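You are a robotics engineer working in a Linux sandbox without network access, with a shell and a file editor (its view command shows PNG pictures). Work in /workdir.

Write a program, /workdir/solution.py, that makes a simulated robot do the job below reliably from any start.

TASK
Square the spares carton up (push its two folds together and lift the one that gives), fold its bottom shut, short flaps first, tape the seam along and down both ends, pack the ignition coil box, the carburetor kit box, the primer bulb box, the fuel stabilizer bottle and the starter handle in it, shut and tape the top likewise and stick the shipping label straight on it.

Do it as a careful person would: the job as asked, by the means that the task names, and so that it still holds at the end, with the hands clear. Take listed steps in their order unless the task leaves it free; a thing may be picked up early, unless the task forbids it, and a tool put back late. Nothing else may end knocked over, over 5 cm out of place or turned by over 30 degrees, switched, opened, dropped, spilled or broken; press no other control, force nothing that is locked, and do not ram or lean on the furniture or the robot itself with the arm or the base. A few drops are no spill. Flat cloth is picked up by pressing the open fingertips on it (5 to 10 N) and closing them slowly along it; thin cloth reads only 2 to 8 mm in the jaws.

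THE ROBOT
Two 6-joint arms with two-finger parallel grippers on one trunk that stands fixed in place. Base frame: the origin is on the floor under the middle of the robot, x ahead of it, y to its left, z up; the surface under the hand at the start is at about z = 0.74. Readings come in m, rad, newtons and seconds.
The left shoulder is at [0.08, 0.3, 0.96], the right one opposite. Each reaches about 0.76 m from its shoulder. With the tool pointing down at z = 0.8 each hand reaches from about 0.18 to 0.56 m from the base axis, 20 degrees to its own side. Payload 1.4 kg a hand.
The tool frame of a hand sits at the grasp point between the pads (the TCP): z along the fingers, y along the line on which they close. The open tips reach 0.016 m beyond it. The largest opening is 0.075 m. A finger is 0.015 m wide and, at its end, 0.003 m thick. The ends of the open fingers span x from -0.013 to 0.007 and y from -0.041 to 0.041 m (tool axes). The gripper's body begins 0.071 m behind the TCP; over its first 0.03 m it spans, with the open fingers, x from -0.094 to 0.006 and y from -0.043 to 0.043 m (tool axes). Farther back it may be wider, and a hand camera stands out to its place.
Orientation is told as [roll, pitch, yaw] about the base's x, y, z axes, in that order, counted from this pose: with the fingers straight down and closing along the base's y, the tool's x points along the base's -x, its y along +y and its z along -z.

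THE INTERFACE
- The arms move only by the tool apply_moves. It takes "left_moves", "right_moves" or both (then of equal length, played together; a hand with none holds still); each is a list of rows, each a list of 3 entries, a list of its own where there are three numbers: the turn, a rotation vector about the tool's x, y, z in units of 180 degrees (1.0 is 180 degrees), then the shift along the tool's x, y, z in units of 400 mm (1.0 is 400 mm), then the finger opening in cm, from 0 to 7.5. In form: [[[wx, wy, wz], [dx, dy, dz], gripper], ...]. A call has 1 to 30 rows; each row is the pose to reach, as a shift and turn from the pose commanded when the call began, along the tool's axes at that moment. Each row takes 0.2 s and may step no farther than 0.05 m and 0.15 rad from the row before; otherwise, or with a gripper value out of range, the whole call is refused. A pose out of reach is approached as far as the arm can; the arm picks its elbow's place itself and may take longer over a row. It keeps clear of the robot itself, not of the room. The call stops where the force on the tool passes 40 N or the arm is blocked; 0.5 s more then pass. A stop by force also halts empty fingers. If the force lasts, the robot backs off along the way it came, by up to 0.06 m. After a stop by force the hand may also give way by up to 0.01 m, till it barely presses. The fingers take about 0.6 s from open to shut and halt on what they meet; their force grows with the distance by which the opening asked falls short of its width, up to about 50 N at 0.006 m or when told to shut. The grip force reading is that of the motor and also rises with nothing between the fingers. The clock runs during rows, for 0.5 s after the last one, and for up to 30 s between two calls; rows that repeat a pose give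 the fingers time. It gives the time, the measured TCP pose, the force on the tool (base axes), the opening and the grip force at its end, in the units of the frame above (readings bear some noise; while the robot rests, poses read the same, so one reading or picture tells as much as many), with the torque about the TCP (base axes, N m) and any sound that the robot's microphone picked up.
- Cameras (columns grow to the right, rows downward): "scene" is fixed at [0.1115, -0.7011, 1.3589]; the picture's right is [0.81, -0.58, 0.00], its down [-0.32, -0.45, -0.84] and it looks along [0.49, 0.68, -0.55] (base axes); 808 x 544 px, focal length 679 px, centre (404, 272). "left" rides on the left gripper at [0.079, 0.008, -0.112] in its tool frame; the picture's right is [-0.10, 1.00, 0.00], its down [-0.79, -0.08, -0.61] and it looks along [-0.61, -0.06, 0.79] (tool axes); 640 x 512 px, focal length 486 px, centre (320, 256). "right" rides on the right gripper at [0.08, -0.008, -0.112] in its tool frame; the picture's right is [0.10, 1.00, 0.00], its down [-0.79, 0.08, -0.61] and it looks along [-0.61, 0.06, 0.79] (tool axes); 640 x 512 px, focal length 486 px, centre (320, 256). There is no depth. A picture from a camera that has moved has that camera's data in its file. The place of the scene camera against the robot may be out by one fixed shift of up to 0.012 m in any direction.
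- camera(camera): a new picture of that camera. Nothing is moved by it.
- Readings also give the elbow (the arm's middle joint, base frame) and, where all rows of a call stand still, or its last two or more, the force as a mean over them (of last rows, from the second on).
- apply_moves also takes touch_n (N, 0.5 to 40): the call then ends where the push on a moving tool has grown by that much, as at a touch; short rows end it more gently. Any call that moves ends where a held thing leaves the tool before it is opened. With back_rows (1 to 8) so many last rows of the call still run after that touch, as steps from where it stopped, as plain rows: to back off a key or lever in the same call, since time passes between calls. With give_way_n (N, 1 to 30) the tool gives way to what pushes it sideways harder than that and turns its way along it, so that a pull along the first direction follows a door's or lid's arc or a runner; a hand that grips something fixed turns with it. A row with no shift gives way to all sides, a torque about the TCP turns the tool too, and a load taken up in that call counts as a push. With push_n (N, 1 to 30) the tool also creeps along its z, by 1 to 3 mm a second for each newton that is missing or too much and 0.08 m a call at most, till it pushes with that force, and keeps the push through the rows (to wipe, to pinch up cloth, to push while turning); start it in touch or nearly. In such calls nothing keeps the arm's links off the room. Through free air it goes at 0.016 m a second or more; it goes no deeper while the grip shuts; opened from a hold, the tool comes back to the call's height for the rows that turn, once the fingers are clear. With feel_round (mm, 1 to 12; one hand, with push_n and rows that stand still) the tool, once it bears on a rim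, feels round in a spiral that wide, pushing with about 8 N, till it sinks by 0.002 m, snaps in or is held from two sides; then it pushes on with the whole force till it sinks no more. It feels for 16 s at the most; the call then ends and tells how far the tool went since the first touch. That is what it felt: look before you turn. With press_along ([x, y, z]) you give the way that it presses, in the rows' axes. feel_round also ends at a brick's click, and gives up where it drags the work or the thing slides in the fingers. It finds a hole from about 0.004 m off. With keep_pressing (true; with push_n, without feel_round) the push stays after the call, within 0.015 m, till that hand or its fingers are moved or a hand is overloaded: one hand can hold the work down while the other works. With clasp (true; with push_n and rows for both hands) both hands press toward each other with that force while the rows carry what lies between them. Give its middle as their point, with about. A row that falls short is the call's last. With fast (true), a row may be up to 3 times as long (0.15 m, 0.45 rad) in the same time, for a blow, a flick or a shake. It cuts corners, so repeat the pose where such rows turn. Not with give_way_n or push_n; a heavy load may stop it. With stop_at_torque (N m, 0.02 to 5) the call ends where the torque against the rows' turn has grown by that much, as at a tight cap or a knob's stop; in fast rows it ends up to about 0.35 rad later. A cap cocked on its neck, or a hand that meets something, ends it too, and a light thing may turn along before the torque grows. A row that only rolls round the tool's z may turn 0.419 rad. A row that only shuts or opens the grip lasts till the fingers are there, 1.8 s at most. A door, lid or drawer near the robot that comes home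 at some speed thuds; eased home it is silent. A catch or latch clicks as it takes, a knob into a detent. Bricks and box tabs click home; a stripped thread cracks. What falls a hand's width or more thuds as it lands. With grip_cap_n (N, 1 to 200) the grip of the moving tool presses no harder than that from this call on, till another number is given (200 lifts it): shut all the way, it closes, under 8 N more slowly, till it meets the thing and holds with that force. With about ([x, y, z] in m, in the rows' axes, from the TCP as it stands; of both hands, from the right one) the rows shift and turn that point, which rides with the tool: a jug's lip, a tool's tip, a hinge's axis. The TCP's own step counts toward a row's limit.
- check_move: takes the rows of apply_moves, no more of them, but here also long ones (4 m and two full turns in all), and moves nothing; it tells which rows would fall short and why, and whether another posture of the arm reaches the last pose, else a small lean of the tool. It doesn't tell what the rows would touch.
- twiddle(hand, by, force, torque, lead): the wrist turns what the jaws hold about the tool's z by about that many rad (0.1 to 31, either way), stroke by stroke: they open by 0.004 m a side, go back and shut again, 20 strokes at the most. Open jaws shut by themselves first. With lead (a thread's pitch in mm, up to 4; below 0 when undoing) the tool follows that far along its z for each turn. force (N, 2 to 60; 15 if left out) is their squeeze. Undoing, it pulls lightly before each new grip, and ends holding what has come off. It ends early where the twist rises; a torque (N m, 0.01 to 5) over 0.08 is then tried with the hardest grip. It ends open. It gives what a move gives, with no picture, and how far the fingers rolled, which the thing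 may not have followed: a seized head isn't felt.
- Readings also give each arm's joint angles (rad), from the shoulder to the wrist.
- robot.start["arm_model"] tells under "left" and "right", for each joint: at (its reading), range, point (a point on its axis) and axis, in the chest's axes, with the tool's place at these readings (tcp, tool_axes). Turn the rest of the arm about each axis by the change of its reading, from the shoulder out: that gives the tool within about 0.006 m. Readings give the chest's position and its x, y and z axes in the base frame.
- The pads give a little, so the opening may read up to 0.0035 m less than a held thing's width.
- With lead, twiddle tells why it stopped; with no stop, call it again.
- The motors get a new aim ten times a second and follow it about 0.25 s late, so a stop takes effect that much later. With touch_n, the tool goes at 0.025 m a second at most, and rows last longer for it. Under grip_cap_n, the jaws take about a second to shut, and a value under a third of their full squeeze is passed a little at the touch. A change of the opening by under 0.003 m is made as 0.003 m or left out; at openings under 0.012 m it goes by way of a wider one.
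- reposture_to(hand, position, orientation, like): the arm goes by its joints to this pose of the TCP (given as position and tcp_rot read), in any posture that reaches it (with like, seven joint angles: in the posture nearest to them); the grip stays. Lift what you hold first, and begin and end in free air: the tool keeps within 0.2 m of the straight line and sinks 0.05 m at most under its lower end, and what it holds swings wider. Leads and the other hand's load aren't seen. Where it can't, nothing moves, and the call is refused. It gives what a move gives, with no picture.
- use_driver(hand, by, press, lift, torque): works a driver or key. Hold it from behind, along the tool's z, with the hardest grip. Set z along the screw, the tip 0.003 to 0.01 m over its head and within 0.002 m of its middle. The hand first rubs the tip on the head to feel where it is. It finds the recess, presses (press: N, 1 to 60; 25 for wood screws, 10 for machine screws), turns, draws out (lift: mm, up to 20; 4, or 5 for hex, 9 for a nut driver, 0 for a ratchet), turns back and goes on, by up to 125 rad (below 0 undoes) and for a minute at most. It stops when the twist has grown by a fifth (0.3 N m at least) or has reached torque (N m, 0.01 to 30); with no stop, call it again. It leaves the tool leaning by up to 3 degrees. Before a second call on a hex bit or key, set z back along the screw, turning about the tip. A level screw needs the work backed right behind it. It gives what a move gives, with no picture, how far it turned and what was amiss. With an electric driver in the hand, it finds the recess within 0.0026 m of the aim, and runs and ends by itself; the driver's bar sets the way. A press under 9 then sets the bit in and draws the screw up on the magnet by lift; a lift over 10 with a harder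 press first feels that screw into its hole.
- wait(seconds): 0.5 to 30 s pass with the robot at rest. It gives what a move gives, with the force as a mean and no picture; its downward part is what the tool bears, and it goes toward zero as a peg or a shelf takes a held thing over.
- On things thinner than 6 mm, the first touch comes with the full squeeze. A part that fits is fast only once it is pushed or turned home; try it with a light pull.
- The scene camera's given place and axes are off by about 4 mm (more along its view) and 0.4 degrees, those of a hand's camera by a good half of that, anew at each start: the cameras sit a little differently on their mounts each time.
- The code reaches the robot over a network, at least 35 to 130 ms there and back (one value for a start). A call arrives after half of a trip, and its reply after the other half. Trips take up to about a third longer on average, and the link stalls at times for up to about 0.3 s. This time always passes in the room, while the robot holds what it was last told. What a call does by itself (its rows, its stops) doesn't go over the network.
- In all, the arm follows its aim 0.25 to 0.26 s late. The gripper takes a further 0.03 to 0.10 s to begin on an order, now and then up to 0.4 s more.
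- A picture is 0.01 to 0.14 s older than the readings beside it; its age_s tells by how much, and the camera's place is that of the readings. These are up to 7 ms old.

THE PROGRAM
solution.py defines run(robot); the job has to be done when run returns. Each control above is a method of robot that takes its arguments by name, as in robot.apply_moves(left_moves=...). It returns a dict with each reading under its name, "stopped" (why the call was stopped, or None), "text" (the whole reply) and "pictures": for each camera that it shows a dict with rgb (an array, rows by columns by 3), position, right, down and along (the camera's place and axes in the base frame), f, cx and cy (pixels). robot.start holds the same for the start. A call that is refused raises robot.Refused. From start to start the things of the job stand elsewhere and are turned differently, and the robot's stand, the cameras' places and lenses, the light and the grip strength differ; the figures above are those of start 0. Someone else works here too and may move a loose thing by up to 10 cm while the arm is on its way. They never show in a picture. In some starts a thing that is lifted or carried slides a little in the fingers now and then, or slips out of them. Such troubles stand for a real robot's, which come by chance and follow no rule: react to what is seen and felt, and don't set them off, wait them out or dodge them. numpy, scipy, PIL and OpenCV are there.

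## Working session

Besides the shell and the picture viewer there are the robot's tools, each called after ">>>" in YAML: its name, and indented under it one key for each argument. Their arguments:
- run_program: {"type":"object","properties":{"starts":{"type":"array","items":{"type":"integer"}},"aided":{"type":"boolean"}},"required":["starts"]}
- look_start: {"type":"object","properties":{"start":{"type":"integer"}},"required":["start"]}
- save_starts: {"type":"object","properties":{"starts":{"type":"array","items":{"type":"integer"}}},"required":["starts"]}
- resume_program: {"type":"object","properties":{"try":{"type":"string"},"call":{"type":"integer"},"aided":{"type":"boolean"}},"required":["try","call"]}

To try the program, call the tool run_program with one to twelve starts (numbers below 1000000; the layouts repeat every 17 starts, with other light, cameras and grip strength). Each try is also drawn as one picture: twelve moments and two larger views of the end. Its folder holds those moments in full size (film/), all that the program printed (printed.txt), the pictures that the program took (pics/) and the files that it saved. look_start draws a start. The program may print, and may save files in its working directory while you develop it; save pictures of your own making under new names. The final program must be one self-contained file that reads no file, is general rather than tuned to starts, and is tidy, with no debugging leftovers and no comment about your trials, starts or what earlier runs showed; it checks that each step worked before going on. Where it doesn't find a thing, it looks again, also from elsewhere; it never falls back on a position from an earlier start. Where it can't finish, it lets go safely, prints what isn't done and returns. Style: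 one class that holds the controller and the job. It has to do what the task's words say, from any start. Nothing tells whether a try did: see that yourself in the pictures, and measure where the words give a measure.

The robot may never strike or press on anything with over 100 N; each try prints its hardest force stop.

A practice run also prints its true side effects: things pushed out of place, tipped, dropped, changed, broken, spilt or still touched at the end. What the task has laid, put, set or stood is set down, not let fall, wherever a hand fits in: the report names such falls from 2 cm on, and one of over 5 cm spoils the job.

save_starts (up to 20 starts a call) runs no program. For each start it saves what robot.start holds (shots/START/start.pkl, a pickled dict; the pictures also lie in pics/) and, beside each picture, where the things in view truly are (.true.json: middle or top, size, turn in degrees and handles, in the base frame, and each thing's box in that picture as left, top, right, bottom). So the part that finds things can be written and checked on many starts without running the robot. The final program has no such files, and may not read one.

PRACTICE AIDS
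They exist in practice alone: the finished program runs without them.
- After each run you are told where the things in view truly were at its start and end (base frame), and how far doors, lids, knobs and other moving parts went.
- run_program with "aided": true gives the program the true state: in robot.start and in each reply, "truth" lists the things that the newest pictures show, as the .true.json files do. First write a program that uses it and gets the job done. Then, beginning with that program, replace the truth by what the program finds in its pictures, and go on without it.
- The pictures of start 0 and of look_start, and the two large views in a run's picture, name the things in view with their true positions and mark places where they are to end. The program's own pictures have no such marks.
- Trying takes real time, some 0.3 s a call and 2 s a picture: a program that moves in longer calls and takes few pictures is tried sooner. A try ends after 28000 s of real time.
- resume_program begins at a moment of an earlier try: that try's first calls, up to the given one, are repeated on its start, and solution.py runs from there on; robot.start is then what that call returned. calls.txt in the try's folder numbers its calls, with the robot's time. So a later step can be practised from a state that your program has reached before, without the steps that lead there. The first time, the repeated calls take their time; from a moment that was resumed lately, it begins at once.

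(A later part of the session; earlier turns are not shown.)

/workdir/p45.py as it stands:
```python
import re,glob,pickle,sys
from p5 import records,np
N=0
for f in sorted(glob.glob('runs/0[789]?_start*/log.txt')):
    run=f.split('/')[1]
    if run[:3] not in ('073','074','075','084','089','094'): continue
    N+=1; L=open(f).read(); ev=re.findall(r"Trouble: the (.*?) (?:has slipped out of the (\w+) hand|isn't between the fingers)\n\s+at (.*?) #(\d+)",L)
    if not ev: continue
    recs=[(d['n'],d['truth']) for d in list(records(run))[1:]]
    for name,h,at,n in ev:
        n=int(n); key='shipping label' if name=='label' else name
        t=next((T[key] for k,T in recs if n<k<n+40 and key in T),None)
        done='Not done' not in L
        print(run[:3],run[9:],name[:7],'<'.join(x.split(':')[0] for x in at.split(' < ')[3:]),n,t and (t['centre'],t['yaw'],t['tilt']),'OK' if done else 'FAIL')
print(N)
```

```bash
cd /workdir && cat src/d_move.py
```

```text
class Packer:
    """The controller of both arms, and the job."""

    def __init__(self, robot):
        self.robot, self.reading = robot, robot.start
        chest, chest_axes = np.array(self.reading["chest position"]), np.array(self.reading["chest axes"])
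        self.arm = {h: make_arm(self.reading["arm_model"][h], chest, chest_axes) for h in HANDS}
        self.hand = {h: SimpleNamespace(grip=7.5) for h in HANDS}
        self.turns, self.random, self.failures = tool_turns(), np.random.default_rng(0), 0
        self.things, self.carton, self.maybe, self.scene_error, self.tints = {}, None, [], np.zeros(6), {}
        self.table, self.across, self.slanted, self.pinch = (ZERO, np.eye(3), np.full(3, np.inf)), None, None, None
        self.heard, self.runs, self.empty_grip = "", 0, 0.0
        self.astray, self.doubts, self.homes, self.sealed = None, Counter(), {}, set()
        for h in HANDS:
            (p, R), (eye, axes) = self.read_pose(h), camera_pose(self.reading["pictures"][h])
            self.arm[h].mount = (eye - p) @ R, R.T @ axes
            self.hold(h)
            self.resync(h)

    # ------------------------------------------------------------ where the arms are

    def angles(self, h):
        return np.array(self.reading[h + "_joint angles"])[JOINTS]

    def read_pose(self, h):
        turned = Rotation.from_euler("xyz", self.reading[h + "_tcp_rot"]).as_matrix()
        return np.array(self.reading[h + "_position"]), turned @ DOWN

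    def load_torques(self, h, q, push):
        """The torques about the joints of what the hand carries and of the answer to its push."""
        hand = self.hand[h]
        p, R, P, A = forward(self.arm[h], q)
        return joint_torques(P, A, p + R @ hand.middle, -hand.weight * UP) - joint_torques(P, A, p + R @ hand.contact, push)

    def posture(self, h):
        """The joint angles as they truly are."""
        arm, q = self.arm[h], self.angles(h)
        return q + arm.error[:6] + FLEX * (own_weight(arm, q) + self.load_torques(h, q, self.hand[h].push))[0]

    def pose_at(self, h, q):
        p, R, _, _ = forward(self.arm[h], q)
        return p[0] + self.arm[h].error[6:9], R[0]

    def pose(self, h):
        return self.pose_at(h, self.posture(h))

    def aim(self, h):
        return self.pose_at(h, self.hand[h].q)

    def point(self, h):
        """Where the point that the hand works with is."""
        p, R = self.pose(h)
        return p + R @ self.hand[h].contact

    def felt(self, h):
        """The force with which the hand pushes, from how far it has stayed behind its aim."""
        hand = self.hand[h]
        p, R, P, A = forward(self.arm[h], hand.q)
        levers = np.cross(A[0], p + R @ hand.contact - P[0]) / (STIFFNESS * FRICTION)[:, None]
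        return hand.push + np.linalg.lstsq(levers, (hand.q - self.posture(h)) / FRICTION, rcond=None)[0]

    def solve(self, h, p, R):
        return inverse(self.arm[h], p - self.arm[h].error[6:9], R)

    def resync(self, h):
        hand = self.hand[h]
        hand.push, hand.lag, hand.trim = ZERO, np.zeros(6), np.zeros(6)
        hand.q, hand.command = self.posture(h), self.read_pose(h)

    def aim_here(self, h):
        """Has the motors aim at the pose that the hand has; a row that falls short leaves their aim unknown."""
        with suppress(self.robot.Refused):
            self.reading = self.robot.reposture_to(hand=h, position=self.reading[h + "_position"],
                                                   orientation=self.reading[h + "_tcp_rot"], like=self.reading[h + "_joint angles"])

    def hold(self, h, name=None, grasp=None):
        """Notes what a hand holds, and how."""
        hand = self.hand[h]
        hand.load, hand.grasp, hand.weight, hand.middle, hand.contact, hand.held = name, grasp, 0.0, ZERO, TIP, np.zeros((0, 4))
        if name in WARES:
            ware, (place, axes) = WARES[name], grasp
            hand.weight, hand.middle = ware.weight, (ware.middle - place) @ axes
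            hand.contact = (ROLLER - place) @ axes if name == "tape gun" else TIP
            hand.held = np.c_[(ware.balls[:, :3] - place) @ axes, ware.balls[:, 3]]

    def held_thing(self, h, grasp=None):
        (p, R), (place, axes) = self.pose(h), grasp or self.hand[h].grasp
        return make_thing(p - R @ axes.T @ place, R @ axes.T)

    def check_holds(self):
        """Notes what has left a hand as lying on the table below it."""
        for h, hand in self.hand.items():
            if hand.load in WARES and self.reading[h + "_width"] < jaw_width(hand.load, hand.grasp) - 0.012:
                name, thing = hand.load, self.held_thing(h)
                self.things[name], self.astray = lying(name, thing.origin, about(UP, heading(thing.axes[:, 0]))), (name, h)
                self.hold(h)
                raise RuntimeError(f"the {name} has slipped out of the {h} hand")
            if hand.load == "label" and self.reading[h + "_grasp_force"] < 1.12 * self.empty_grip:
                self.hold(h)
                raise RuntimeError("the label isn't between the fingers")

    # ------------------------------------------------------------ moving

    def play(self, rows, **options):
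        """Runs {hand: (postures, grips, pushes)}, with aims that make up for load, friction and the arms' errors."""
        aims, lags = {}, {}
        for h, (q, grip, push) in rows.items():
            arm, hand = self.arm[h], self.hand[h]
            load, lags[h] = self.load_torques(h, q, push), [hand.lag]
            for step in np.diff(q, axis=0, prepend=[hand.q]):
                lags[h].append(np.clip(lags[h][-1] + step / 0.002, -1, 1))
            motors = (q - arm.error[:6] - FLEX * (own_weight(arm, q) + load) - load / STIFFNESS
                      + FRICTION * lags[h][1:] + hand.trim)
            p, R, _, _ = forward(arm, np.clip(motors, arm.range[:, 0] + 0.01, arm.range[:, 1] - 0.01))
            aims[h] = np.r_[[hand.command[0]], p], np.r_[[hand.command[1]], R]
        shifts = {h: np.diff(p, axis=0) for h, (p, _) in aims.items()}
        turns = {h: rotvec_of(R[:-1].transpose(0, 2, 1) @ R[1:]) for h, (_, R) in aims.items()}
        parts = np.max([np.maximum(norm(shifts[h]) / 0.048, norm(turns[h]) / 0.145) for h in rows], 0).astype(int) + 1
        index, share = np.repeat(np.arange(len(parts)), parts), np.concatenate([np.arange(1, n + 1) / n for n in parts])
        aims = {h: (p[index] + shifts[h][index] * share[:, None], R[index] @ turn(turns[h][index] * share[:, None]))
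                for h, (p, R) in aims.items()}
        first = 0
        while first < len(index):
            steps = {}
            for h, (p, R) in aims.items():
                p0, R0 = self.hand[h].command
                steps[h] = rotvec_of(R0.T @ R[first:first + 30]) / np.pi, (p[first:first + 30] - p0) @ R0 / 0.4
            wide = np.flatnonzero(np.max([norm(w) for w, _ in steps.values()], 0) > 0.9)
            count = wide[0] if len(wide) else min(30, len(index) - first)
            self.reading = self.robot.apply_moves(**options, **{
                h + "_moves": [[w[k].tolist(), d[k].tolist(), float(rows[h][1][index[first + k]])] for k in range(count)]
                for h, (w, d) in steps.items()})
            self.heard += " ".join(re.findall("heard: .*", self.reading["text"]))
            short = re.search(r"out of reach.*?row (\d+)", self.reading["text"])
            first += int(short[1]) if short else count
            for h, (q, grip, push) in rows.items():
                hand, k = self.hand[h], index[first - 1]
                hand.q, hand.grip, hand.push, hand.lag = q[k], grip[k], push[k], lags[h][k + 1]
                hand.command = aims[h][0][first - 1], aims[h][1][first - 1]
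            reset = [h for h in HANDS if self.reading["stopped"] or f"{h} hand out of reach" in self.reading["text"]]
            for h in reset:
                self.resync(h)
                if not self.reading["stopped"]:
                    self.aim_here(h)
            self.check_holds()
            if reset:
                return False
        return True

    def move(self, ways, speed=0.12, hold=0, strict=True, **options):
        """Moves along straight lines through {hand: [(p, R, grip, push), ...]}; what is left out or None stays."""
        last = {h: (*self.aim(h), self.hand[h].grip, self.hand[h].push) for h in ways}
        rows = {h: [] for h in ways}
        for i in range(max(len(way) for way in ways.values())):
            ends = {}
            for h, way in ways.items():
                given = (*way[min(i, len(way) - 1)], None, None, None)
                ends[h] = [old if new is None else new for old, new in zip(last[h], given)]
            turns = {h: rotvec_of(last[h][1].T @ ends[h][1]) for h in ways}
            count = 1 + int(max(max(norm(ends[h][0] - last[h][0]) / (0.2 * speed), norm(turns[h]) / min(0.12, 2 * speed),
                                    norm(ends[h][3] - last[h][3]) / 2.5) for h in ways))
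            for h, share in product(ways, np.arange(1, count + 1) / count):
                (p0, R0, _, f0), (p1, _, grip, f1) = last[h], ends[h]
                rows[h].append((p0 + (p1 - p0) * share, R0 @ turn(turns[h] * share), grip, f0 + (f1 - f0) * share))
            last = ends
        for h in ways:
            p, R, grip, push = (np.array(part) for part in zip(*rows[h] + rows[h][-1:] * hold))
            q, margin = self.solve(h, p, R)
            if margin.min() < min(-0.04, margin[0] - 0.02):
                raise RuntimeError(f"the {h} hand can't reach where it has to go")
            rows[h] = q, grip, push
        if not self.play(rows, **options) and strict:
            raise RuntimeError(self.reading["stopped"] or "a hand fell short of its way")

    def settle(self, *hands, within=0.0012):
        """Trims the aims till the hands have come to rest where they should, unless they bear on something."""
        for _ in range(3):
            rows = {}
            for h in hands:
                hand, (p, R) = self.hand[h], self.aim(h)
                if norm(self.point(h) - p - R @ hand.contact) > within and norm(vec(*self.reading[h + "_ft_force"])) < 14:
                    miss = hand.q - self.posture(h)
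                    hand.trim = hand.trim + np.where(np.abs(miss) > 0.0015, miss, 0)
                    rows[h] = np.array([hand.q] * 2), [hand.grip] * 2, np.array([hand.push] * 2)
            if not rows or not self.play(rows):
                return

    def nudge(self, h, shift=ZERO, grip=None, push=None, **options):
        self.move({h: [(self.aim(h)[0] + shift, None, grip, push)]}, **options)

    def wait(self, seconds):
        self.reading = self.robot.wait(seconds=seconds)

    # ------------------------------------------------------------ keeping clear

    def obstacles(self, *without):
        things = {name: moved(SHAPES[name], thing.origin, thing.axes) for name, thing in self.things.items()}
        things["carton"] = panels(self.carton) if self.carton else []
        return FURNITURE + [box for name, boxes in things.items() if name not in without for box in boxes]

    def balls(self, h, q=None, grip=None):
        hand = self.hand[h]
        carried = np.r_[hand_balls(SIDE[h], hand.grip if grip is None else grip), hand.held]
        return arm_balls(self.arm[h], hand.q if q is None else q, carried)

    @staticmethod
    def gaps(balls, boxes, other=None):
        """How far each ball (n, m) is from the boxes and from the other arm's balls."""
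        centres, radii = balls
        low, high = centres.min((0, 1)) - 0.09, centres.max((0, 1)) + 0.09
        near = [b for b in boxes if (np.abs(b[0] - (low + high) / 2) < (high - low) / 2 + np.abs(b[1]) @ b[2]).all()]
        gap = box_distance(centres, near).min(-1) if near else np.full(centres.shape[:2], 0.1)
        if other is not None:
            there, sizes = other[0][0], other[1]
            square = (centres ** 2).sum(-1)[..., None] - 2 * centres @ there.T + (there ** 2).sum(-1)
            gap = np.minimum(gap, (np.sqrt(np.maximum(square, 0)) - sizes).min(-1) - 0.008)
        hand = centres[:, :-ARM_BALLS]
        columns = np.hypot(hand[..., 0] - COLUMN[0], np.abs(hand[..., 1]) - COLUMN[1]) - 0.075
        gap[:, :-ARM_BALLS] = np.minimum(gap[:, :-ARM_BALLS], columns + np.maximum(hand[..., 2] - 1.05, 0))
        return gap - radii

    def ease(self, h, p, R, grip, boxes, touched=(), other=None):
        """Rates tool poses: 1 and more is at ease, under 0 is out of reach or in the way of something.

        The fingertips may touch the boxes named so, and the rest of the hand needs less room the nearer it is to them."""
        q, margin = self.solve(h, p, R)
        rating = (margin - 0.02) / 0.12
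        for chunk in np.array_split(np.flatnonzero(rating > 0), 1 + (rating > 0).sum() // 200):
            if len(chunk):
                balls = self.balls(h, q[chunk], grip)
                away = norm(balls[0][0][:, None] - balls[0][0][:4]).min(1)
                need = np.minimum(0.002 + 0.2 * away, 0.015)
                room = np.minimum(self.gaps(balls, boxes, other) / np.maximum(need, 0.006),
                                  np.where(away > 0, (self.gaps(balls, touched) + 0.001) / need, 9))
                rating[chunk] = np.minimum(rating[chunk], room.min(1))
        return rating

    def best(self, h, stages, costs, grip=0):
        """The best candidate and its worth. A stage: the candidates' poses, the boxes to avoid and to touch, other balls."""
        rating, costs = np.full(len(costs), 1.3), costs + 0.15 * min(self.failures, 4) * self.random.random(len(costs))
        for p, R, *_ in stages:
            rating = np.minimum(rating, (self.solve(h, p, R)[1] - 0.02) / 0.12)
        order = np.argsort(costs - rating)
        order = order[rating[order] > 0]
        found, worth = None, -np.inf
        for first in range(0, len(order), 150):
            keep = order[first:first + 150]
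            for p, R, *around in stages:
                keep = keep[(rating[keep] > 0) & (rating[keep] - costs[keep] > worth)]
                if len(keep):
                    rating[keep] = np.minimum(rating[keep], self.ease(h, p[keep], R[keep], grip, *around))
            for k in keep[rating[keep] > 0]:
                if rating[k] - costs[k] > worth:
                    found, worth = k, rating[k] - costs[k]
        return found, worth

    def share(self, options, stages_of):
        """The best of several options {hand: its part in a job}, with each hand's candidate, and its worth."""
        found, worth = None, -np.inf
        for option in options:
            alone = {h: self.best(h, *stages_of(option, h)) for h in option}
            first = min(option, key=lambda h: alone[h][1])
            picks, least = {first: alone[first][0]}, alone[first][1]
            if least > worth and OTHER[first] in option:
                k, (stages, costs) = picks[first], stages_of(option, OTHER[first])
                others = [self.balls(first, self.solve(first, p[k], R[k])[0], 0) for p, R, *_ in stages_of(option, first)[0]]
                picks[OTHER[first]], second = self.best(OTHER[first], [(*s, other) for s, other in zip(stages, others)], costs)
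                least = min(least, second)
            if least > worth:
                found, worth = (option, picks), least
        return found, worth

    def route(self, h, goal, grip, without=()):
        """Postures that lead to the goal posture clear of everything, or None."""
        start, boxes, other = self.hand[h].q, self.obstacles(*without), self.balls(OTHER[h])
        grip, limits = max(grip, self.hand[h].grip), self.arm[h].range
        ends = self.balls(h, np.array([start, goal]), grip)
        end_gaps = self.gaps(ends, boxes, other)

        def line(a, b):
            return np.linspace(a, b, int(np.abs(b - a).max() / 0.04) + 2)[1:]

        def margins(q):
            return inverse(self.arm[h], *forward(self.arm[h], q)[:2])[1]

        def free(a, b):
            balls = self.balls(h, line(a, b), grip)
            need = np.min([gap - 0.002 + 0.15 * norm(balls[0] - at) for at, gap in zip(ends[0], end_gaps)], 0)
            clear = (self.gaps(balls, boxes, other) > np.minimum(need, 0.022)).all(1)
            return np.logical_and.accumulate(clear & (margins(line(a, b)) > min(0.08, least) - 0.01))

        def backed_off(q):
            p, R = self.pose_at(h, q)
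            shifts = [d * way for d in (0.04, 0.08, 0.15) for way in (UP, -R[:, 2], unit(UP - R[:, 2]))]
            near, margin = self.solve(h, p + np.array(shifts), np.array([R] * len(shifts)))
            return [[q]] + [[q, n] for n in near[margin > 0.02] if free(q, n)[-1]]

        def length(nodes):
            return np.abs(np.diff(nodes, axis=0) * vec(2, 2, 1.5, 1, 1, 0.8)).max(1).sum()

        def grow(tree, toward):
            branch = min(tree, key=lambda way: np.abs(way[-1] - toward).sum())
            steps = free(branch[-1], toward)
            if steps.any():
                tree.append(branch + [line(branch[-1], toward)[steps][-1]])
            return steps[-1]

        def search():
            trees = backed_off(start), backed_off(goal)
            for way in sorted((a + [b[-1]] + b[::-1] for a, b in product(*trees)), key=length):
                if all(free(a, b)[-1] for a, b in zip(way, way[1:])):
                    return way
            for i in range(400):
                a, b = trees[i % 2], trees[1 - i % 2]
                around = (a[-1][-1], (start + goal) / 2)[self.random.integers(2)] + vec(0, -0.15, -0.15, 0.15, 0, 0)
                grow(a, np.clip(self.random.normal(around, 0.45), limits[:, 0] + 0.05, limits[:, 1] - 0.05))
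                if grow(b, a[-1][-1]):
                    return trees[0][-1] + trees[1][-1][::-1]
            return None

        least = margins(np.array([start, goal])).min()
        if free(start, goal)[-1]:
            return line(start, goal)
        way, found = search(), []
        while way and len(way) > 1:
            skip = next((k for k in range(len(way) - 1, 1, -1) if free(way[0], way[k])[-1]), 1)
            found, way = found + list(line(way[0], way[skip])), way[skip:]
        return np.array(found) if found else None

    def travel(self, h, p, R, grip=None, without=()):
        """Takes a hand to a pose through free air."""
        hand = self.hand[h]
        grip = hand.grip if grip is None else grip
        goal, margin = self.solve(h, p, R)
        for _ in range(3 if margin[0] > -0.02 else 0):
            way = self.route(h, goal[0], grip, without)
            if way is None:
                self.back_off(h)
                continue
            way = np.r_[[hand.q], way]
            places, axes, _, _ = forward(self.arm[h], way)
            steps = np.max([norm(np.diff(places, axis=0)) / 0.045, np.abs(np.diff(way, axis=0)).max(1) / 0.14,
                            norm(rotvec_of(axes[:-1].transpose(0, 2, 1) @ axes[1:])) / 0.135], 0)
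            run = np.r_[0, np.cumsum(steps + 1e-9)]
            at = np.r_[np.linspace(0, max(run[-1] - 0.4, 0), int(run[-1]) + 2)[1:], run[-1]]
            q = np.stack([np.interp(at, run, joint) for joint in way.T], 1)
            hand.trim = np.zeros(6)
            if self.play({h: (q, [grip] * len(q), np.zeros((len(q), 3)))}):
                return
        raise RuntimeError(f"the {h} hand found no free way")

    def reach(self, ways):
        """Takes the hands to the beginnings of their ways on the carton, in whichever order works."""
        for first in sorted(ways, key=lambda h: norm(self.aim(OTHER[h])[0] - ways[h][0][0]), reverse=True):
            if len(ways) > 1 and self.route(first, self.solve(first, *ways[first][0][:2])[0][0], ways[first][0][2]) is not None:
                break
        else:
            self.park(OTHER[first])
        for h in sorted(ways, key=lambda h: h != first):
            self.travel(h, *ways[h][0][:3])
        self.check_carton()

    def back_off(self, h):
        """Takes a hand's push off, and the hand a little way back from what it touches."""
        (p, R), ways = self.pose(h), unit(np.delete(CUBE, 13, 0))
        worth = ways @ unit(UP - R[:, 2] - unit(self.hand[h].push))
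        for distance in (0.01, 0.02, 0.04):
            q, margin = self.solve(h, p + distance * ways, np.array([R] * len(ways)))
            gaps = self.gaps(self.balls(h, q), self.obstacles(), self.balls(OTHER[h])).min(1)
            worth = worth + 40 * np.minimum(gaps, 0.015) + 20 * np.minimum(margin, 0)
        self.move({h: [(p, R, None, ZERO), (p + 0.04 * ways[worth.argmax()],)]}, speed=0.05, strict=False)

    def park(self, h):
        out = 35 * SIDE[h]
        self.travel(h, COLUMN * vec(1, SIDE[h], 1) + 0.25 * level(out) + 1.05 * UP, about(UP, out) @ about(Y, -25) @ DOWN)
```

```bash
cd /workdir && cat src/h_tape.py; sed -n 95,224p src/b_things.py; cat p16.py
```

```text
    # ------------------------------------------------------------ taping

    def hold_flaps(self, end, force=15.0):
        """The left hand's open fingers lay both long flaps down, near the end at which the tape will arrive."""
        top, along = seam(self.carton)
        R = frame(-along * sin(38) - UP * cos(38), along)
        way = [(touching(top + 0.068 * along + (0.056 * cos(a) + gap) * UP, UP, R), R, min(7.5, 200 * (0.076 - 0.056 * sin(a))),
                -UP * push) for a, gap, push in [(35, 0.035, 0), (35, 0.005, 0)] + [(a, 0, (a - 40) / 5) for a in range(45, 91, 9)]]
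        self.travel("left", *way[0][:3])
        self.check_carton()
        self.maybe = [self.carton]
        self.move({"left": way[1:] + [(None, None, None, -force * UP)]}, speed=0.04, hold=2)
        flaps = self.carton.flaps.copy()
        flaps[end] = 90
        self.carton = altered(self.carton, flaps=flaps)

    def tape(self, end):
        """Tapes a seam, puts the gun back and looks at the tape."""
        if end not in self.sealed:
            self.roll_tape(end)
        self.park("left")
        if "tape gun" in self.homes:
            if not self.hand["right"].load:
                self.take("right", "tape gun", GUN_GRASP)
            self.put("right", self.homes["tape gun"])
        if not self.tape_is_whole(end):
            self.sealed.discard(end)
            raise RuntimeError("the tape has a gap, or doesn't hold the flaps down")
        self.runs = 0

    def tape_is_whole(self, end):
        """Whether the flaps stay down, and the tape shows all along its way."""
        pictures = self.see_carton()
        if self.carton.flaps[end, LONG].min() < 75:
            return False
        self.carton = altered(bent(self.carton, end, range(4), 90), taped={*self.carton.taped, end})
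        far, _, near = tape_way(self.carton)
        for h, (spot, normal) in (("right", far[1:]), ("left", near[::2])):
            pictures += self.view(h, spot, 0.3, facing=normal, above=19)
        return all(self.tape_shows(pictures))

    def tape_shows(self, pictures):
        """For each stretch of the upper end's seam that is in sight, whether it has the tape's deeper colour."""
        (top, along), (far, _, near) = seam(self.carton), tape_way(self.carton)
        cells = [(spot - down * UP, normal) for spot, normal in (far[1:], near[::2]) for down in (0, 0.02)]
        cells += [(top + x * along, UP) for x in np.linspace(-0.096, 0.096, 11)]
        depths = [tape_depth(pictures, *cell, np.cross(UP, along), self.obstacles("carton")) for cell in cells]
        print("   tape", f"#{self.n}", np.round(depths, 2))  #D
        return [depth > 0.1 for depth in depths if not np.isnan(depth)]

    def roll_tape(self, end):
        """Rolls the tape on from end to end and cuts it, while the left hand holds the flaps and the carton.

        The roller goes round the edges without pressing, or it would shoot over them. The tape is heard to rip off
        the roll while it is being laid, and to snap when it is cut."""
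        self.stand(end, self.slanted)
        self.park("left")
        self.take("right", "tape gun", GUN_GRASP)
        self.hold_flaps(end)
        self.trace("held")  #D
        (top, along), (far, over, near) = seam(self.carton), tape_way(self.carton)
        across, aside = np.cross(UP, along), (0, 0, 0.007, -0.007)[self.runs % 4]
        shift = aside * across - 0.004 * UP

        def at(spot, normal, gap=0.0, force=0.0, drag=0.0, lean=None):
            p, R = gun_pose(GUN_GRASP, self.carton, spot, normal, gap, lean)
            return p + shift, R, 0, drag * np.cross(across, normal) - force * normal

        def backed(way, **options):
            self.move({"right": way, "left": [(None, None, None, -14 * UP - 0.7 * w[3] * vec(1, 1, 0)) for w in way]},
                      strict=False, **options)

        def touched(spot, normal):
            """How far along the face the roller is from a spot on it; the shift takes up how far it is off its line."""
            off = self.point("right") - shift - spot - ROLLER_RADIUS * normal
            print(f"   #{self.n} run {(spot + off - top) @ along:.3f} {(spot + off - top)[2]:.3f} n {off @ normal * 1e3:.1f} side {(off + shift) @ across * 1e3:.1f} Fn {-self.felt('right') @ normal:.1f} drag {self.felt('right') @ np.cross(across, normal):.1f} sh {(1e3 * shift).round()}")  #D
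            shift[:] += 0.8 * normal * np.clip(off @ normal, -0.008, 0.008) - 0.4 * across * ((off + shift) @ across - aside)
            return off @ np.cross(across, normal)

        def land(spot, normal):
            self.settle("right", within=0.002)
            backed([at(spot, normal, 0.004), at(spot, normal, 0, ROLLER_FORCE)], speed=0.03, hold=2)
            touched(spot, normal)
            backed([at(spot, normal, 0, ROLLER_FORCE)], hold=2)

        def roll(goal, normal):
            """Rolls on in steps till it is near the goal, and gives the spot reached.

            It pushes the harder the longer the roller sticks, and aims as much short as the roller ran ahead of its last aim."""
            onward, before, aimed, urge = np.cross(across, normal), -9, 9, 0
            for _ in range(20):
                run = touched(goal, normal)
                if run > -0.005:
                    return goal + run * onward
                before, urge = run, (urge + 1) * (run < before + 0.004)
                aimed = min(run + 0.03, 0.001 - np.clip(run - aimed, 0, 0.009))
                backed([at(goal + x * onward, normal, 0, ROLLER_FORCE, 1 + min(urge, 6)) for x in np.linspace(run, aimed, 4)[1:]], speed=0.05)
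            raise RuntimeError("the tape gun doesn't roll on")

        def finish(face, following):
            (_, last, normal), (first, _, onward) = face, following
            spot, edge = roll(last, normal), last + BRINK * onward
            backed([at(spot, normal), at(spot, normal, 0.006), *[at(edge, normal * cos(a) + onward * sin(a), 0.006) for a in (0, 30, 60, 90)],
                    at(first, onward, 0.006)], speed=0.04)
            land(first, onward)

        self.travel("right", *at(*far[::2], 0.012)[:3])
        self.see_held("right")  #D
        self.heard, self.runs = "", self.runs + 1
        land(*far[::2])
        self.trace("touch")  #D
        finish(far, over)
        roll(top - 0.02 * along, UP)
        self.trace("half")  #D
        if "rip" not in self.sounds():
            raise RuntimeError("the tape didn't stick")
        self.hold_aside([self.balls("right", self.solve("right", *pose)[0]) for pose in gun_poses(GUN_GRASP, self.carton)[5:]])
        finish(over, near)
        spot = roll(*near[1:])
        self.sounds()
        for lean in (-35, -30, -25, -20):
            backed([at(spot, along, 0, ROLLER_FORCE, lean=lean)], speed=0.05)
            if "snap" in self.sounds():
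                break
        self.sealed.add(end)
        backed([at(spot, along, lean=lean), at(spot, along, 0.03, lean=lean)], speed=0.04)
        self.move({"left": [(None, None, None, ZERO), (self.aim("left")[0] + 0.03 * UP,)]}, speed=0.06)

    def sounds(self):
        """What has been heard since this was last asked."""
        heard, self.heard = self.heard, ""
        return heard

    def hold_aside(self, gun_ways):
        """The left hand leaves the seam, which the tape holds by now, and presses on the carton beside it."""
        (top, along), (p, R) = seam(self.carton), self.aim("left")
        side, boxes = np.cross(along, UP), self.obstacles("carton")
        self.move({"left": [(p, R, None, ZERO), (p + 0.012 * UP,), (p + 0.012 * UP + 0.04 * side - 0.04 * R[:, 2],)]}, speed=0.06)
        spots = touching(top + 0.055 * side - 0.03 * along, UP, self.turns)
        k, _ = self.best("left", [(spots + rise * UP, self.turns, boxes, panels(self.carton), other)
                                  for rise, other in [(0.03, gun_ways[0])] + [(0, other) for other in gun_ways]],
                         0.5 * (1 + self.turns[:, 2, 2]))
        if k is None:
            raise RuntimeError("the left hand can't hold the carton beside the seam")
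        self.travel("left", spots[k] + 0.03 * UP, self.turns[k], 0)
        self.move({"left": [(spots[k],), (None, None, None, -12 * UP)]}, speed=0.05)
    """A carton: x along it, z to its top, the front wall at +y. Flaps: bottom and top of front, right, back, left."""
    return SimpleNamespace(origin=origin, axes=axes, skew=skew, flaps=np.zeros((2, 4)), taped=())


def altered(thing, **changes):
    return SimpleNamespace(**{**vars(thing), **changes})


def shifted(thing, change):
    """The thing, shifted by x, y and turned about the upright by so many degrees."""
    return altered(thing, origin=thing.origin + vec(*change[:2], 0), axes=about(UP, change[2]) @ thing.axes)


def bent(carton, end, flaps, angle):
    angles = carton.flaps.copy()
    angles[end, list(flaps)] = angle
    return altered(carton, flaps=angles)


def walls(carton):
    """For each wall: its middle, the direction along it, the direction into the carton and half its length."""
    rise = WIDTH * vec(cos(carton.skew), -sin(carton.skew), 0)
    a, b = -LENGTH / 2 * X, LENGTH / 2 * X
    corners = carton.origin + (np.array([a, b, b + rise, a + rise, a]) - rise / 2) @ carton.axes.T
    along = unit(np.diff(corners, axis=0))
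    inward = np.cross(along, carton.axes[:, 2])
    return (corners[:-1] + corners[1:]) / 2 - inward * CARD / 2, along, inward, vec(LENGTH, WIDTH, LENGTH, WIDTH) / 2


def flap_frame(carton, end, wall, angle):
    """A flap's hinge, the direction from there to its edge, and its outer face's normal."""
    middle, _, inward, _ = walls(carton)
    out = (2 * end - 1) * carton.axes[:, 2]
    hinge = middle[wall] + out * (HEIGHT / 2 - CARD * (wall % 2))
    return hinge, out * cos(angle) + inward[wall] * sin(angle), out * sin(angle) - inward[wall] * cos(angle)


def panels(carton):
    """The four walls, the four bottom flaps and the four top flaps as boxes."""
    middle, along, inward, half = walls(carton)
    z, rim = carton.axes[:, 2], HEIGHT / 2 - CARD * (np.arange(4) % 2)
    boxes = [(middle[i], np.stack([along[i], z, inward[i]], 1), vec(half[i], rim[i], CARD / 2)) for i in range(4)]
    for end, i in product((BOTTOM, TOP), range(4)):
        out, c, s = (2 * end - 1) * z, cos(carton.flaps[end, i]), sin(carton.flaps[end, i])
        edge = out * c + inward[i] * s
        boxes.append((middle[i] + out * rim[i] + edge * FLAP / 2, np.stack([along[i], edge, out * s - inward[i] * c], 1),
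                      vec(half[i] - 0.003, FLAP / 2, CARD / 2)))
    return boxes


def lowest(boxes):
    return min(c[2] - np.abs(R[2]) @ half for c, R, half in boxes)


def standing(carton, **changes):
    """The carton, changed, at the height at which it rests on the table."""
    carton = altered(carton, **changes)
    return altered(carton, origin=carton.origin + (TABLE - lowest(panels(carton))) * UP)


def flat_carton(x, y, bearing):
    """The carton as it lies flat on its front wall; the fold that gives points along the bearing."""
    return standing(make_carton(vec(x, y, 0), about(UP, bearing) @ about(X, -90), 2.0))


def opened(carton, skew):
    """The carton with its walls at this angle and its front wall where it was."""
    return altered(carton, skew=skew, origin=carton.origin + walls(carton)[0][0] - walls(altered(carton, skew=skew))[0][0])


def parts_of(name, thing):
    """What a thing looks like where it is: boxes and their colours."""
    if name == "carton":
        return [(panels(thing), "card")]
    return [(moved(boxes, thing.origin, thing.axes), colours) for boxes, colours in LOOKS[name]]


def lying(name, spot, axes, floor=TABLE):
    """A thing that is turned so and rests on a floor, with its origin over the spot."""
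    return make_thing(vec(*spot[:2], floor - lowest(moved(SHAPES[name], ZERO, axes))), axes)


def twins(name, thing):
    """The poses in which a spare looks much as in this one."""
    flipped = altered(thing, origin=thing.origin + thing.axes @ (-0.024 * X * (name == "starter handle")))
    return [shifted(thing, (0, 0, 90)), shifted(flipped, (0, 0, 180))] * bool(name in SPARES and thing.axes[2, 2] > 0.5)


def apart(a, b):
    """How far two poses of a small thing differ."""
    return norm(a.origin - b.origin) + 0.04 * norm(rotvec_of(a.axes.T @ b.axes))


def gripping(thing, grasp):
    """The tool's pose for a grasp, which is its place and axes in the thing's own."""
    return thing.origin + thing.axes @ grasp[0], thing.axes @ grasp[1]


def jaw_width(name, grasp):
    """How wide a thing is between the jaws."""
    return SPARES[name].size[2] if abs(grasp[1][2, 1]) > 0.5 else WARES[name].width


def seam(carton, toward=150):
    """The middle of the carton's upper face, and the direction along it."""
    along = level(heading(carton.axes[:, 0]))
    return carton.origin + (HEIGHT + CARD) / 2 * UP, along * np.sign(along @ level(toward))


def tape_way(carton):
    """The roller's way up one end, along the seam and down the other: on each face its first and last spot, and the normal."""
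    top, along = seam(carton)
    first, last = top - (LENGTH / 2 + CARD) * along, top + (LENGTH / 2 + CARD) * along
    return [(first - LEGS * UP, first - BRINK * UP, -along), (first + BRINK * along, last - BRINK * along, UP),
            (last - BRINK * UP, last - LEGS * UP, along)]


def gun_pose(grasp, carton, spot, normal, gap=0.0, lean=None):
    """The tool pose that puts the roller over a spot of the carton, with the gun's nose leading by lean degrees."""
    (top, along), roller = seam(carton), spot + (ROLLER_RADIUS + gap) * normal
    lean = np.interp((roller - top) @ along, *LEANS) if lean is None else lean
    axes = frame(np.cross(UP, along), along * sin(lean) - UP * cos(lean))
    return gripping(make_thing(roller - axes @ ROLLER, axes), grasp)


def gun_poses(grasp, carton):
    """Tool poses all along the tape's way."""
    way = tape_way(carton)
    return [gun_pose(grasp, carton, way[0][0], way[0][2], 0.01)] + [
        gun_pose(grasp, carton, spot, normal) for first, last, normal in way for spot in np.linspace(first, last, 5 if normal[2] else 2)]
# offline: whole job on the kinematic stand-in from the surveyed state, with ideal seeing
from plot import *
import p5,fake
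for s in map(int,sys.argv[1:]):
    P=layout(s); P.table=pickle.load(open(f'tmp/table{s}.pkl','rb')); log=[]; p5.print=lambda *a:log.append(' '.join(map(str,a))); t=time.time()
    F=fake.Fake(vars(p5),s); P.robot=F; P.reading=F.start; P._fake=True; P.failures=0; P.maybe=[]; P.tints={}
    for h in HANDS: P.arm[h].error=np.zeros(15); P.resync(h)
    p5.FLEX=0*FLEX; p5.STIFFNESS=1e3*STIFFNESS; p5.FRICTION=1e-3*FRICTION
    def approach(h,name,grasp,grip): P.travel(h,*gripping(P.things[name],grasp),grip); F.r[h+'_width']=WARES[name].width if name in WARES else .0003
    def see_carton():
        for h in HANDS:
            if not P.hand[h].load: P.view(h,P.carton.origin,.44)
        return []
    P.approach=approach; P.see_carton=see_carton
    p5.tape_depth=lambda *a:1.; P.see_label=lambda:"label feeder"; P.see_pinch=P.check_label=P.check_carton=P.settle=P.rep=P.see=P.see_held=P.trace=P.snap=P.photo=P.save=lambda *a,**k:0
    P.felt=lambda h:P.hand[h].push
    sq=P.square
    def square(*a):
        c=P.carton; sq(*a); P.carton=opened(c,87.)
    P.square=square
    import itertools; snd=itertools.cycle(["rip snap"]); P.sounds=lambda:next(snd); F.r['right_grasp_force']=0
    P.choose_places(); P.work(P.steps()[1:])
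    open(f'tmp/fake{s}.txt','w').write('\n'.join(log))
    print(s,'t',P.reading['t'],'cpu %.0f'%(time.time()-t),*[l for l in log if l.startswith(('Trouble','Not','    at'))][:5])
```

```bash
cd /workdir && sed -n 1,94p src/b_things.py; ./b2.sh e32.py; time ./p16.sh 0 3 15 12
```

```text
# ---------------------------------------------------------------- the things of the job

LENGTH, WIDTH, HEIGHT, CARD, FLAP = 0.21, 0.15, 0.096, 0.0035, 0.075
FLAT = vec((LENGTH + WIDTH) / 2 + CARD, HEIGHT / 2 + FLAP, 1)
BOTTOM, TOP = 0, 1
LONG, SHORT = (0, 2), (1, 3)
CREASE = (0.3, 0.23)
FURNITURE = [(vec(0.5, 0, TABLE - 0.05), np.eye(3), vec(0.6, 0.9, 0.05)),
             (vec(0.05, 0, 0.8), np.eye(3), vec(0.125, 0.445, 0.065)),
             (vec(0, 0, 1.3), np.eye(3), vec(0.05, 0.05, 0.5))]

# The tape gun as it lies on its side: x from the handle to the roller, z up from the table. The roller's middle is
# given as it sags when the gun is held by its handle.
ROLLER, ROLLER_RADIUS = vec(0.1425, -0.048, 0.024), 0.012
ROLL, HANDLE = vec(0.039, 0.008, 0.031), vec(-0.0875, -0.0185, 0.0285)
GUN_BOXES = [(HANDLE, np.eye(3), vec(0.066, 0.011, 0.017)), (ROLL, np.eye(3), vec(0.05, 0.05, 0.027)),
             (vec(0.115, -0.027, 0.028), about(UP, -40), vec(0.047, 0.017, 0.028))]
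GUN_BALLS = np.array([(*(HANDLE + x * X), 0.018) for x in (-0.05, -0.02, 0.01, 0.04)]
                     + [(*(ROLL + 0.036 * level(a) + z * UP), 0.018) for a in range(0, 360, 45) for z in (-0.012, 0.012)]
                     + [(*(ROLLER + vec(x, y, z)), 0.012) for x, y in ((0, 0), (-0.022, 0.016), (-0.045, 0.025))
                        for z in (-0.011, 0.007, 0.021)])
GUN_GRASP = vec(-0.04, -0.0185, 0.023), np.diag([1.0, -1.0, -1.0])

# How far the roller goes down the ends and how near to an edge, how hard it presses, and how the gun's nose
# leads (degrees) at places along the seam.
LEGS, BRINK, ROLLER_FORCE = 0.046, 0.01, 5.5
LEANS = [-0.1, -0.02, 0.1, 0.12], [0, -5, -44, -48]


def make_spare(size, slot, stretch, width):
    size = vec(*size)
    balls = np.c_[CUBE[1::3] * (size - size[2]) / 2 + size[2] / 2 * UP, np.full(9, size[2] / 2 + 0.002)]
    return SimpleNamespace(size=size, slot=vec(*slot), stretch=stretch, width=width, squeeze=15, weight=0.7,
                           middle=size[2] / 2 * UP, balls=balls)


# The spares in the order of packing: the size (the jaws close along y), the place on the carton's floor (along,
# across, up), and the stretch of x and the width at which to grip. What is tall goes to the middle, so that the
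# short flaps can be creased down into the carton.
SPARES = {"carburetor kit box": make_spare((0.075, 0.048, 0.024), (-0.045, -0.032, 0), (-0.024, 0.024), 0.048),
          "fuel stabilizer bottle": make_spare((0.088, 0.044, 0.026), (0.046, -0.032, 0), (-0.026, 0.006), 0.044),
          "ignition coil box": make_spare((0.085, 0.052, 0.036), (0, 0.031, 0), (-0.02, 0.02), 0.052),
          "primer bulb box": make_spare((0.05, 0.04, 0.032), (0, -0.039, 0.026), (-0.008, 0.008), 0.04),
          "starter handle": make_spare((0.044, 0.078, 0.02), (0, 0.029, 0.036), (0.013, 0.013), 0.0245)}
WARES = SPARES | {"tape gun": SimpleNamespace(width=0.023, squeeze=200, weight=4.5, middle=vec(0.022, -0.006, 0.028), balls=GUN_BALLS)}

# The label's feeder has its front toward -y, and the label juts out over it. A label that is held droops by so many degrees.
LABEL, LABEL_END = vec(0.076, 0.114, 0), vec(0, -0.083, 0.075)
PEEL, CORNER_PEEL = vec(0, -0.072, 0.054), vec(0, -0.025, 0.075)
LAYING = (45, 0.03), (5,), (5, 0.03, 0.04)
FEEDER_EDGE, LABEL_ASIDE, DROOP = vec(0, -0.06, 0.074), 0.028, 14
LABEL_BOX = (LABEL_END + LABEL[1] / 2 * Y, np.eye(3), LABEL / 2 + 0.0002 * UP)
SHAPES = {name: [(spare.size[2] / 2 * UP, np.eye(3), spare.size / 2)] for name, spare in SPARES.items()}
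SHAPES["starter handle"] = [(vec(-0.012, 0, 0.01), np.eye(3), vec(0.01, 0.039, 0.01)),
                            (vec(0.01, 0, 0.01), np.eye(3), vec(0.012, 0.0105, 0.008))]
SHAPES["tape gun"] = GUN_BOXES
SHAPES["label feeder"] = [(0.0375 * UP, np.eye(3), vec(0.06, 0.059, 0.0375)), LABEL_BOX]
SHAPES["label"] = [LABEL_BOX]
SHAPES["leaflet"] = [(vec(0, -0.048, 0.133), about(X, 70), vec(0.21, 0.141, 0.003)),
                     (vec(0, 0.03, 0.09), np.eye(3), vec(0.15, 0.065, 0.09))]
SHAPES["unknown"] = [(vec(0.3, 0, 0.8), np.eye(3), vec(0.8, 0.9, 0.05)), (vec(0.7, 0, 0.8), np.eye(3), vec(0.36, 0.9, 0.2))]


def disc(centre, radius, half_height):
    return [(centre, about(UP, a), vec(radius * cos(11), radius * sin(15), half_height)) for a in range(0, 180, 30)]


# What the things look like: their parts, each with its colours. The first colour tells the thing from the others.
LOOKS = {name: [([(*SHAPES[name][0][:2], SHAPES[name][0][2] - 0.0006)], key + " grey white")]
         for name, key in zip(SPARES, ("green", "red", "blue", "orange card", "dark"))}
LOOKS["fuel stabilizer bottle"] = [([(vec(-0.01, 0, 0.013), np.eye(3), vec(0.0335, 0.0215, 0.0105)),
                                     (vec(0.0335, 0, 0.013), np.eye(3), vec(0.0095, 0.0087, 0.008))], "red grey white"),
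                                   ([(vec(-0.01, 0, 0.025), np.eye(3), vec(0.0245, 0.0137, 0.001))], "white")]
LOOKS["starter handle"] = [([(vec(-0.012, 0, 0.0115), np.eye(3), vec(0.0085, 0.0365, 0.005))]
                            + [(vec(0.008, s * 0.005, 0.011), about(UP, -s * 17), vec(0.012, 0.005, 0.005)) for s in (-1, 1)], "dark")]
LOOKS["leaflet"] = [(SHAPES["leaflet"][:1], "white card")]
LOOKS["label feeder"] = [([(vec(0, 0.003, 0.0365), np.eye(3), vec(0.0575, 0.053, 0.036)), LABEL_BOX], "dark grey white"),
                         ([LABEL_BOX], "white")]
LOOKS["tape gun"] = [([(HANDLE, np.eye(3), vec(0.065, 0.01, 0.015))], "red"), (disc(ROLL, 0.053, 0.024), "card red orange")]
LOOKS["label"] = [([LABEL_BOX], "white")]

# The ways in which things can rest on the table.
RESTS = dict.fromkeys(LOOKS, [np.eye(3)]) | dict.fromkeys(SPARES, [np.eye(3), about(X, -90), about(Y, -90)])
RESTS["tape gun"] = [np.eye(3), about(X, 180)]
ON_TABLE = ["tape gun", "label feeder", "leaflet", *list(SPARES)[::-1]]


def make_thing(origin, axes):
    return SimpleNamespace(origin=origin, axes=axes)


def make_carton(origin, axes, skew=90.0):
0 t 903.0 cpu 33
15 t 1093.3 cpu 46
3 t 892.1 cpu 32
12 t 895.2 cpu 37
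real	1m20.775s
user	2m26.249s
sys	0m1.215s
```

```bash
cd /workdir && python3 p45.py 2>&1 | cut -c1-200 | tail -40; cat lt.sh
```

```text
073 1 carbure move<nudge 416 ([0.476, 0.326, 0.752], -176.0, 0) FAIL
073 1 starter move<nudge 592 ([0.374, 0.357, 0.75], 101.0, 0) FAIL
073 10 starter travel<put 92 ([0.396, 0.35, 0.762], -108.0, 90) FAIL
073 6 fuel st travel<put 529 ([0.54, 0.27, 0.753], -8.0, 0) FAIL
073 8 starter travel<put 698 ([0.466, 0.148, 0.785], 91.0, 90) FAIL
074 10 fuel st move<nudge 157 ([0.522, 0.159, 0.753], -37.0, 0) OK
074 14 tape gu travel<put 351 ([0.478, -0.227, 0.769], 161.0, 0) FAIL
074 14 tape gu travel<roll_tape 379 ([0.529, -0.44, 0.769], 82.0, 0) FAIL
074 14 label move<nudge 927 ([0.617, -0.361, 0.794], -82.0, 71) FAIL
074 14 label move<nudge 1011 ([0.617, -0.361, 0.794], -82.0, 71) FAIL
074 16 tape gu move<nudge 639 ([0.422, -0.438, 0.769], 78.0, 0) OK
074 6 fuel st move<back_off 459 ([0.435, 0.289, 0.753], 24.0, 0) OK
074 6 fuel st travel<put 487 ([0.435, 0.269, 0.753], 40.0, 0) OK
075 17 starter move<nudge 89 ([0.257, 0.344, 0.75], -89.0, 0) OK
084 32 ignitio move<let_go 738 ([0.42, -0.279, 0.758], 5.0, 0) FAIL
084 32 tape gu travel<put 965 ([-0.148, -0.556, 0.769], 52.0, 0) FAIL
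089 49 starter travel<put 812 ([0.168, -0.558, 0.76], -49.0, 140) FAIL
089 50 tape gu move<nudge 268 ([0.404, -0.427, 0.769], 96.0, 0) OK
089 50 fuel st travel<put 483 ([0.52, 0.353, 0.753], 12.0, 0) OK
089 50 starter travel<put 641 ([0.371, 0.334, 0.75], -112.0, 0) OK
089 51 ignitio travel<put 556 ([0.637, 0.153, 0.758], -87.0, 0) OK
094 55 carbure travel<put 484 ([0.378, 0.23, 0.752], -157.0, 0) OK
094 61 starter travel<put 637 ([0.626, -0.296, 0.762], -30.0, 90) FAIL
094 65 tape gu move<nudge 320 ([0.389, -0.424, 0.769], 88.0, 0) FAIL
094 65 tape gu travel<put 390 ([0.456, -0.557, 0.767], 118.0, 174) FAIL
72
#!/bin/bash
# lt.sh RUN : troubles of a run, short
for d in runs/$1_*; do echo "== ${d:14}"; grep "Trouble\|^    at \|Not done\|label seen\|Traceback\|Error" $d/log.txt | sed 's/ < attempt:[0-9]*//; s/Trouble: //; s/; the commanded pose.*//; s/check_holds:[0-9]* < //; s/play:[0-9]* < //g' | tr '\n' '|' | sed 's/|    at / @/g' | tr '|' '\n' | sed 's/:[0-9][0-9]*//g' | cut -c1-150 | awk '{k=$0; sub(/#[0-9]+/,"",k); if(k==p){n++}else{if(n)print "   x" n+1; n=0; print}; p=k} END{if(n)print "   x" n+1}'; done
```

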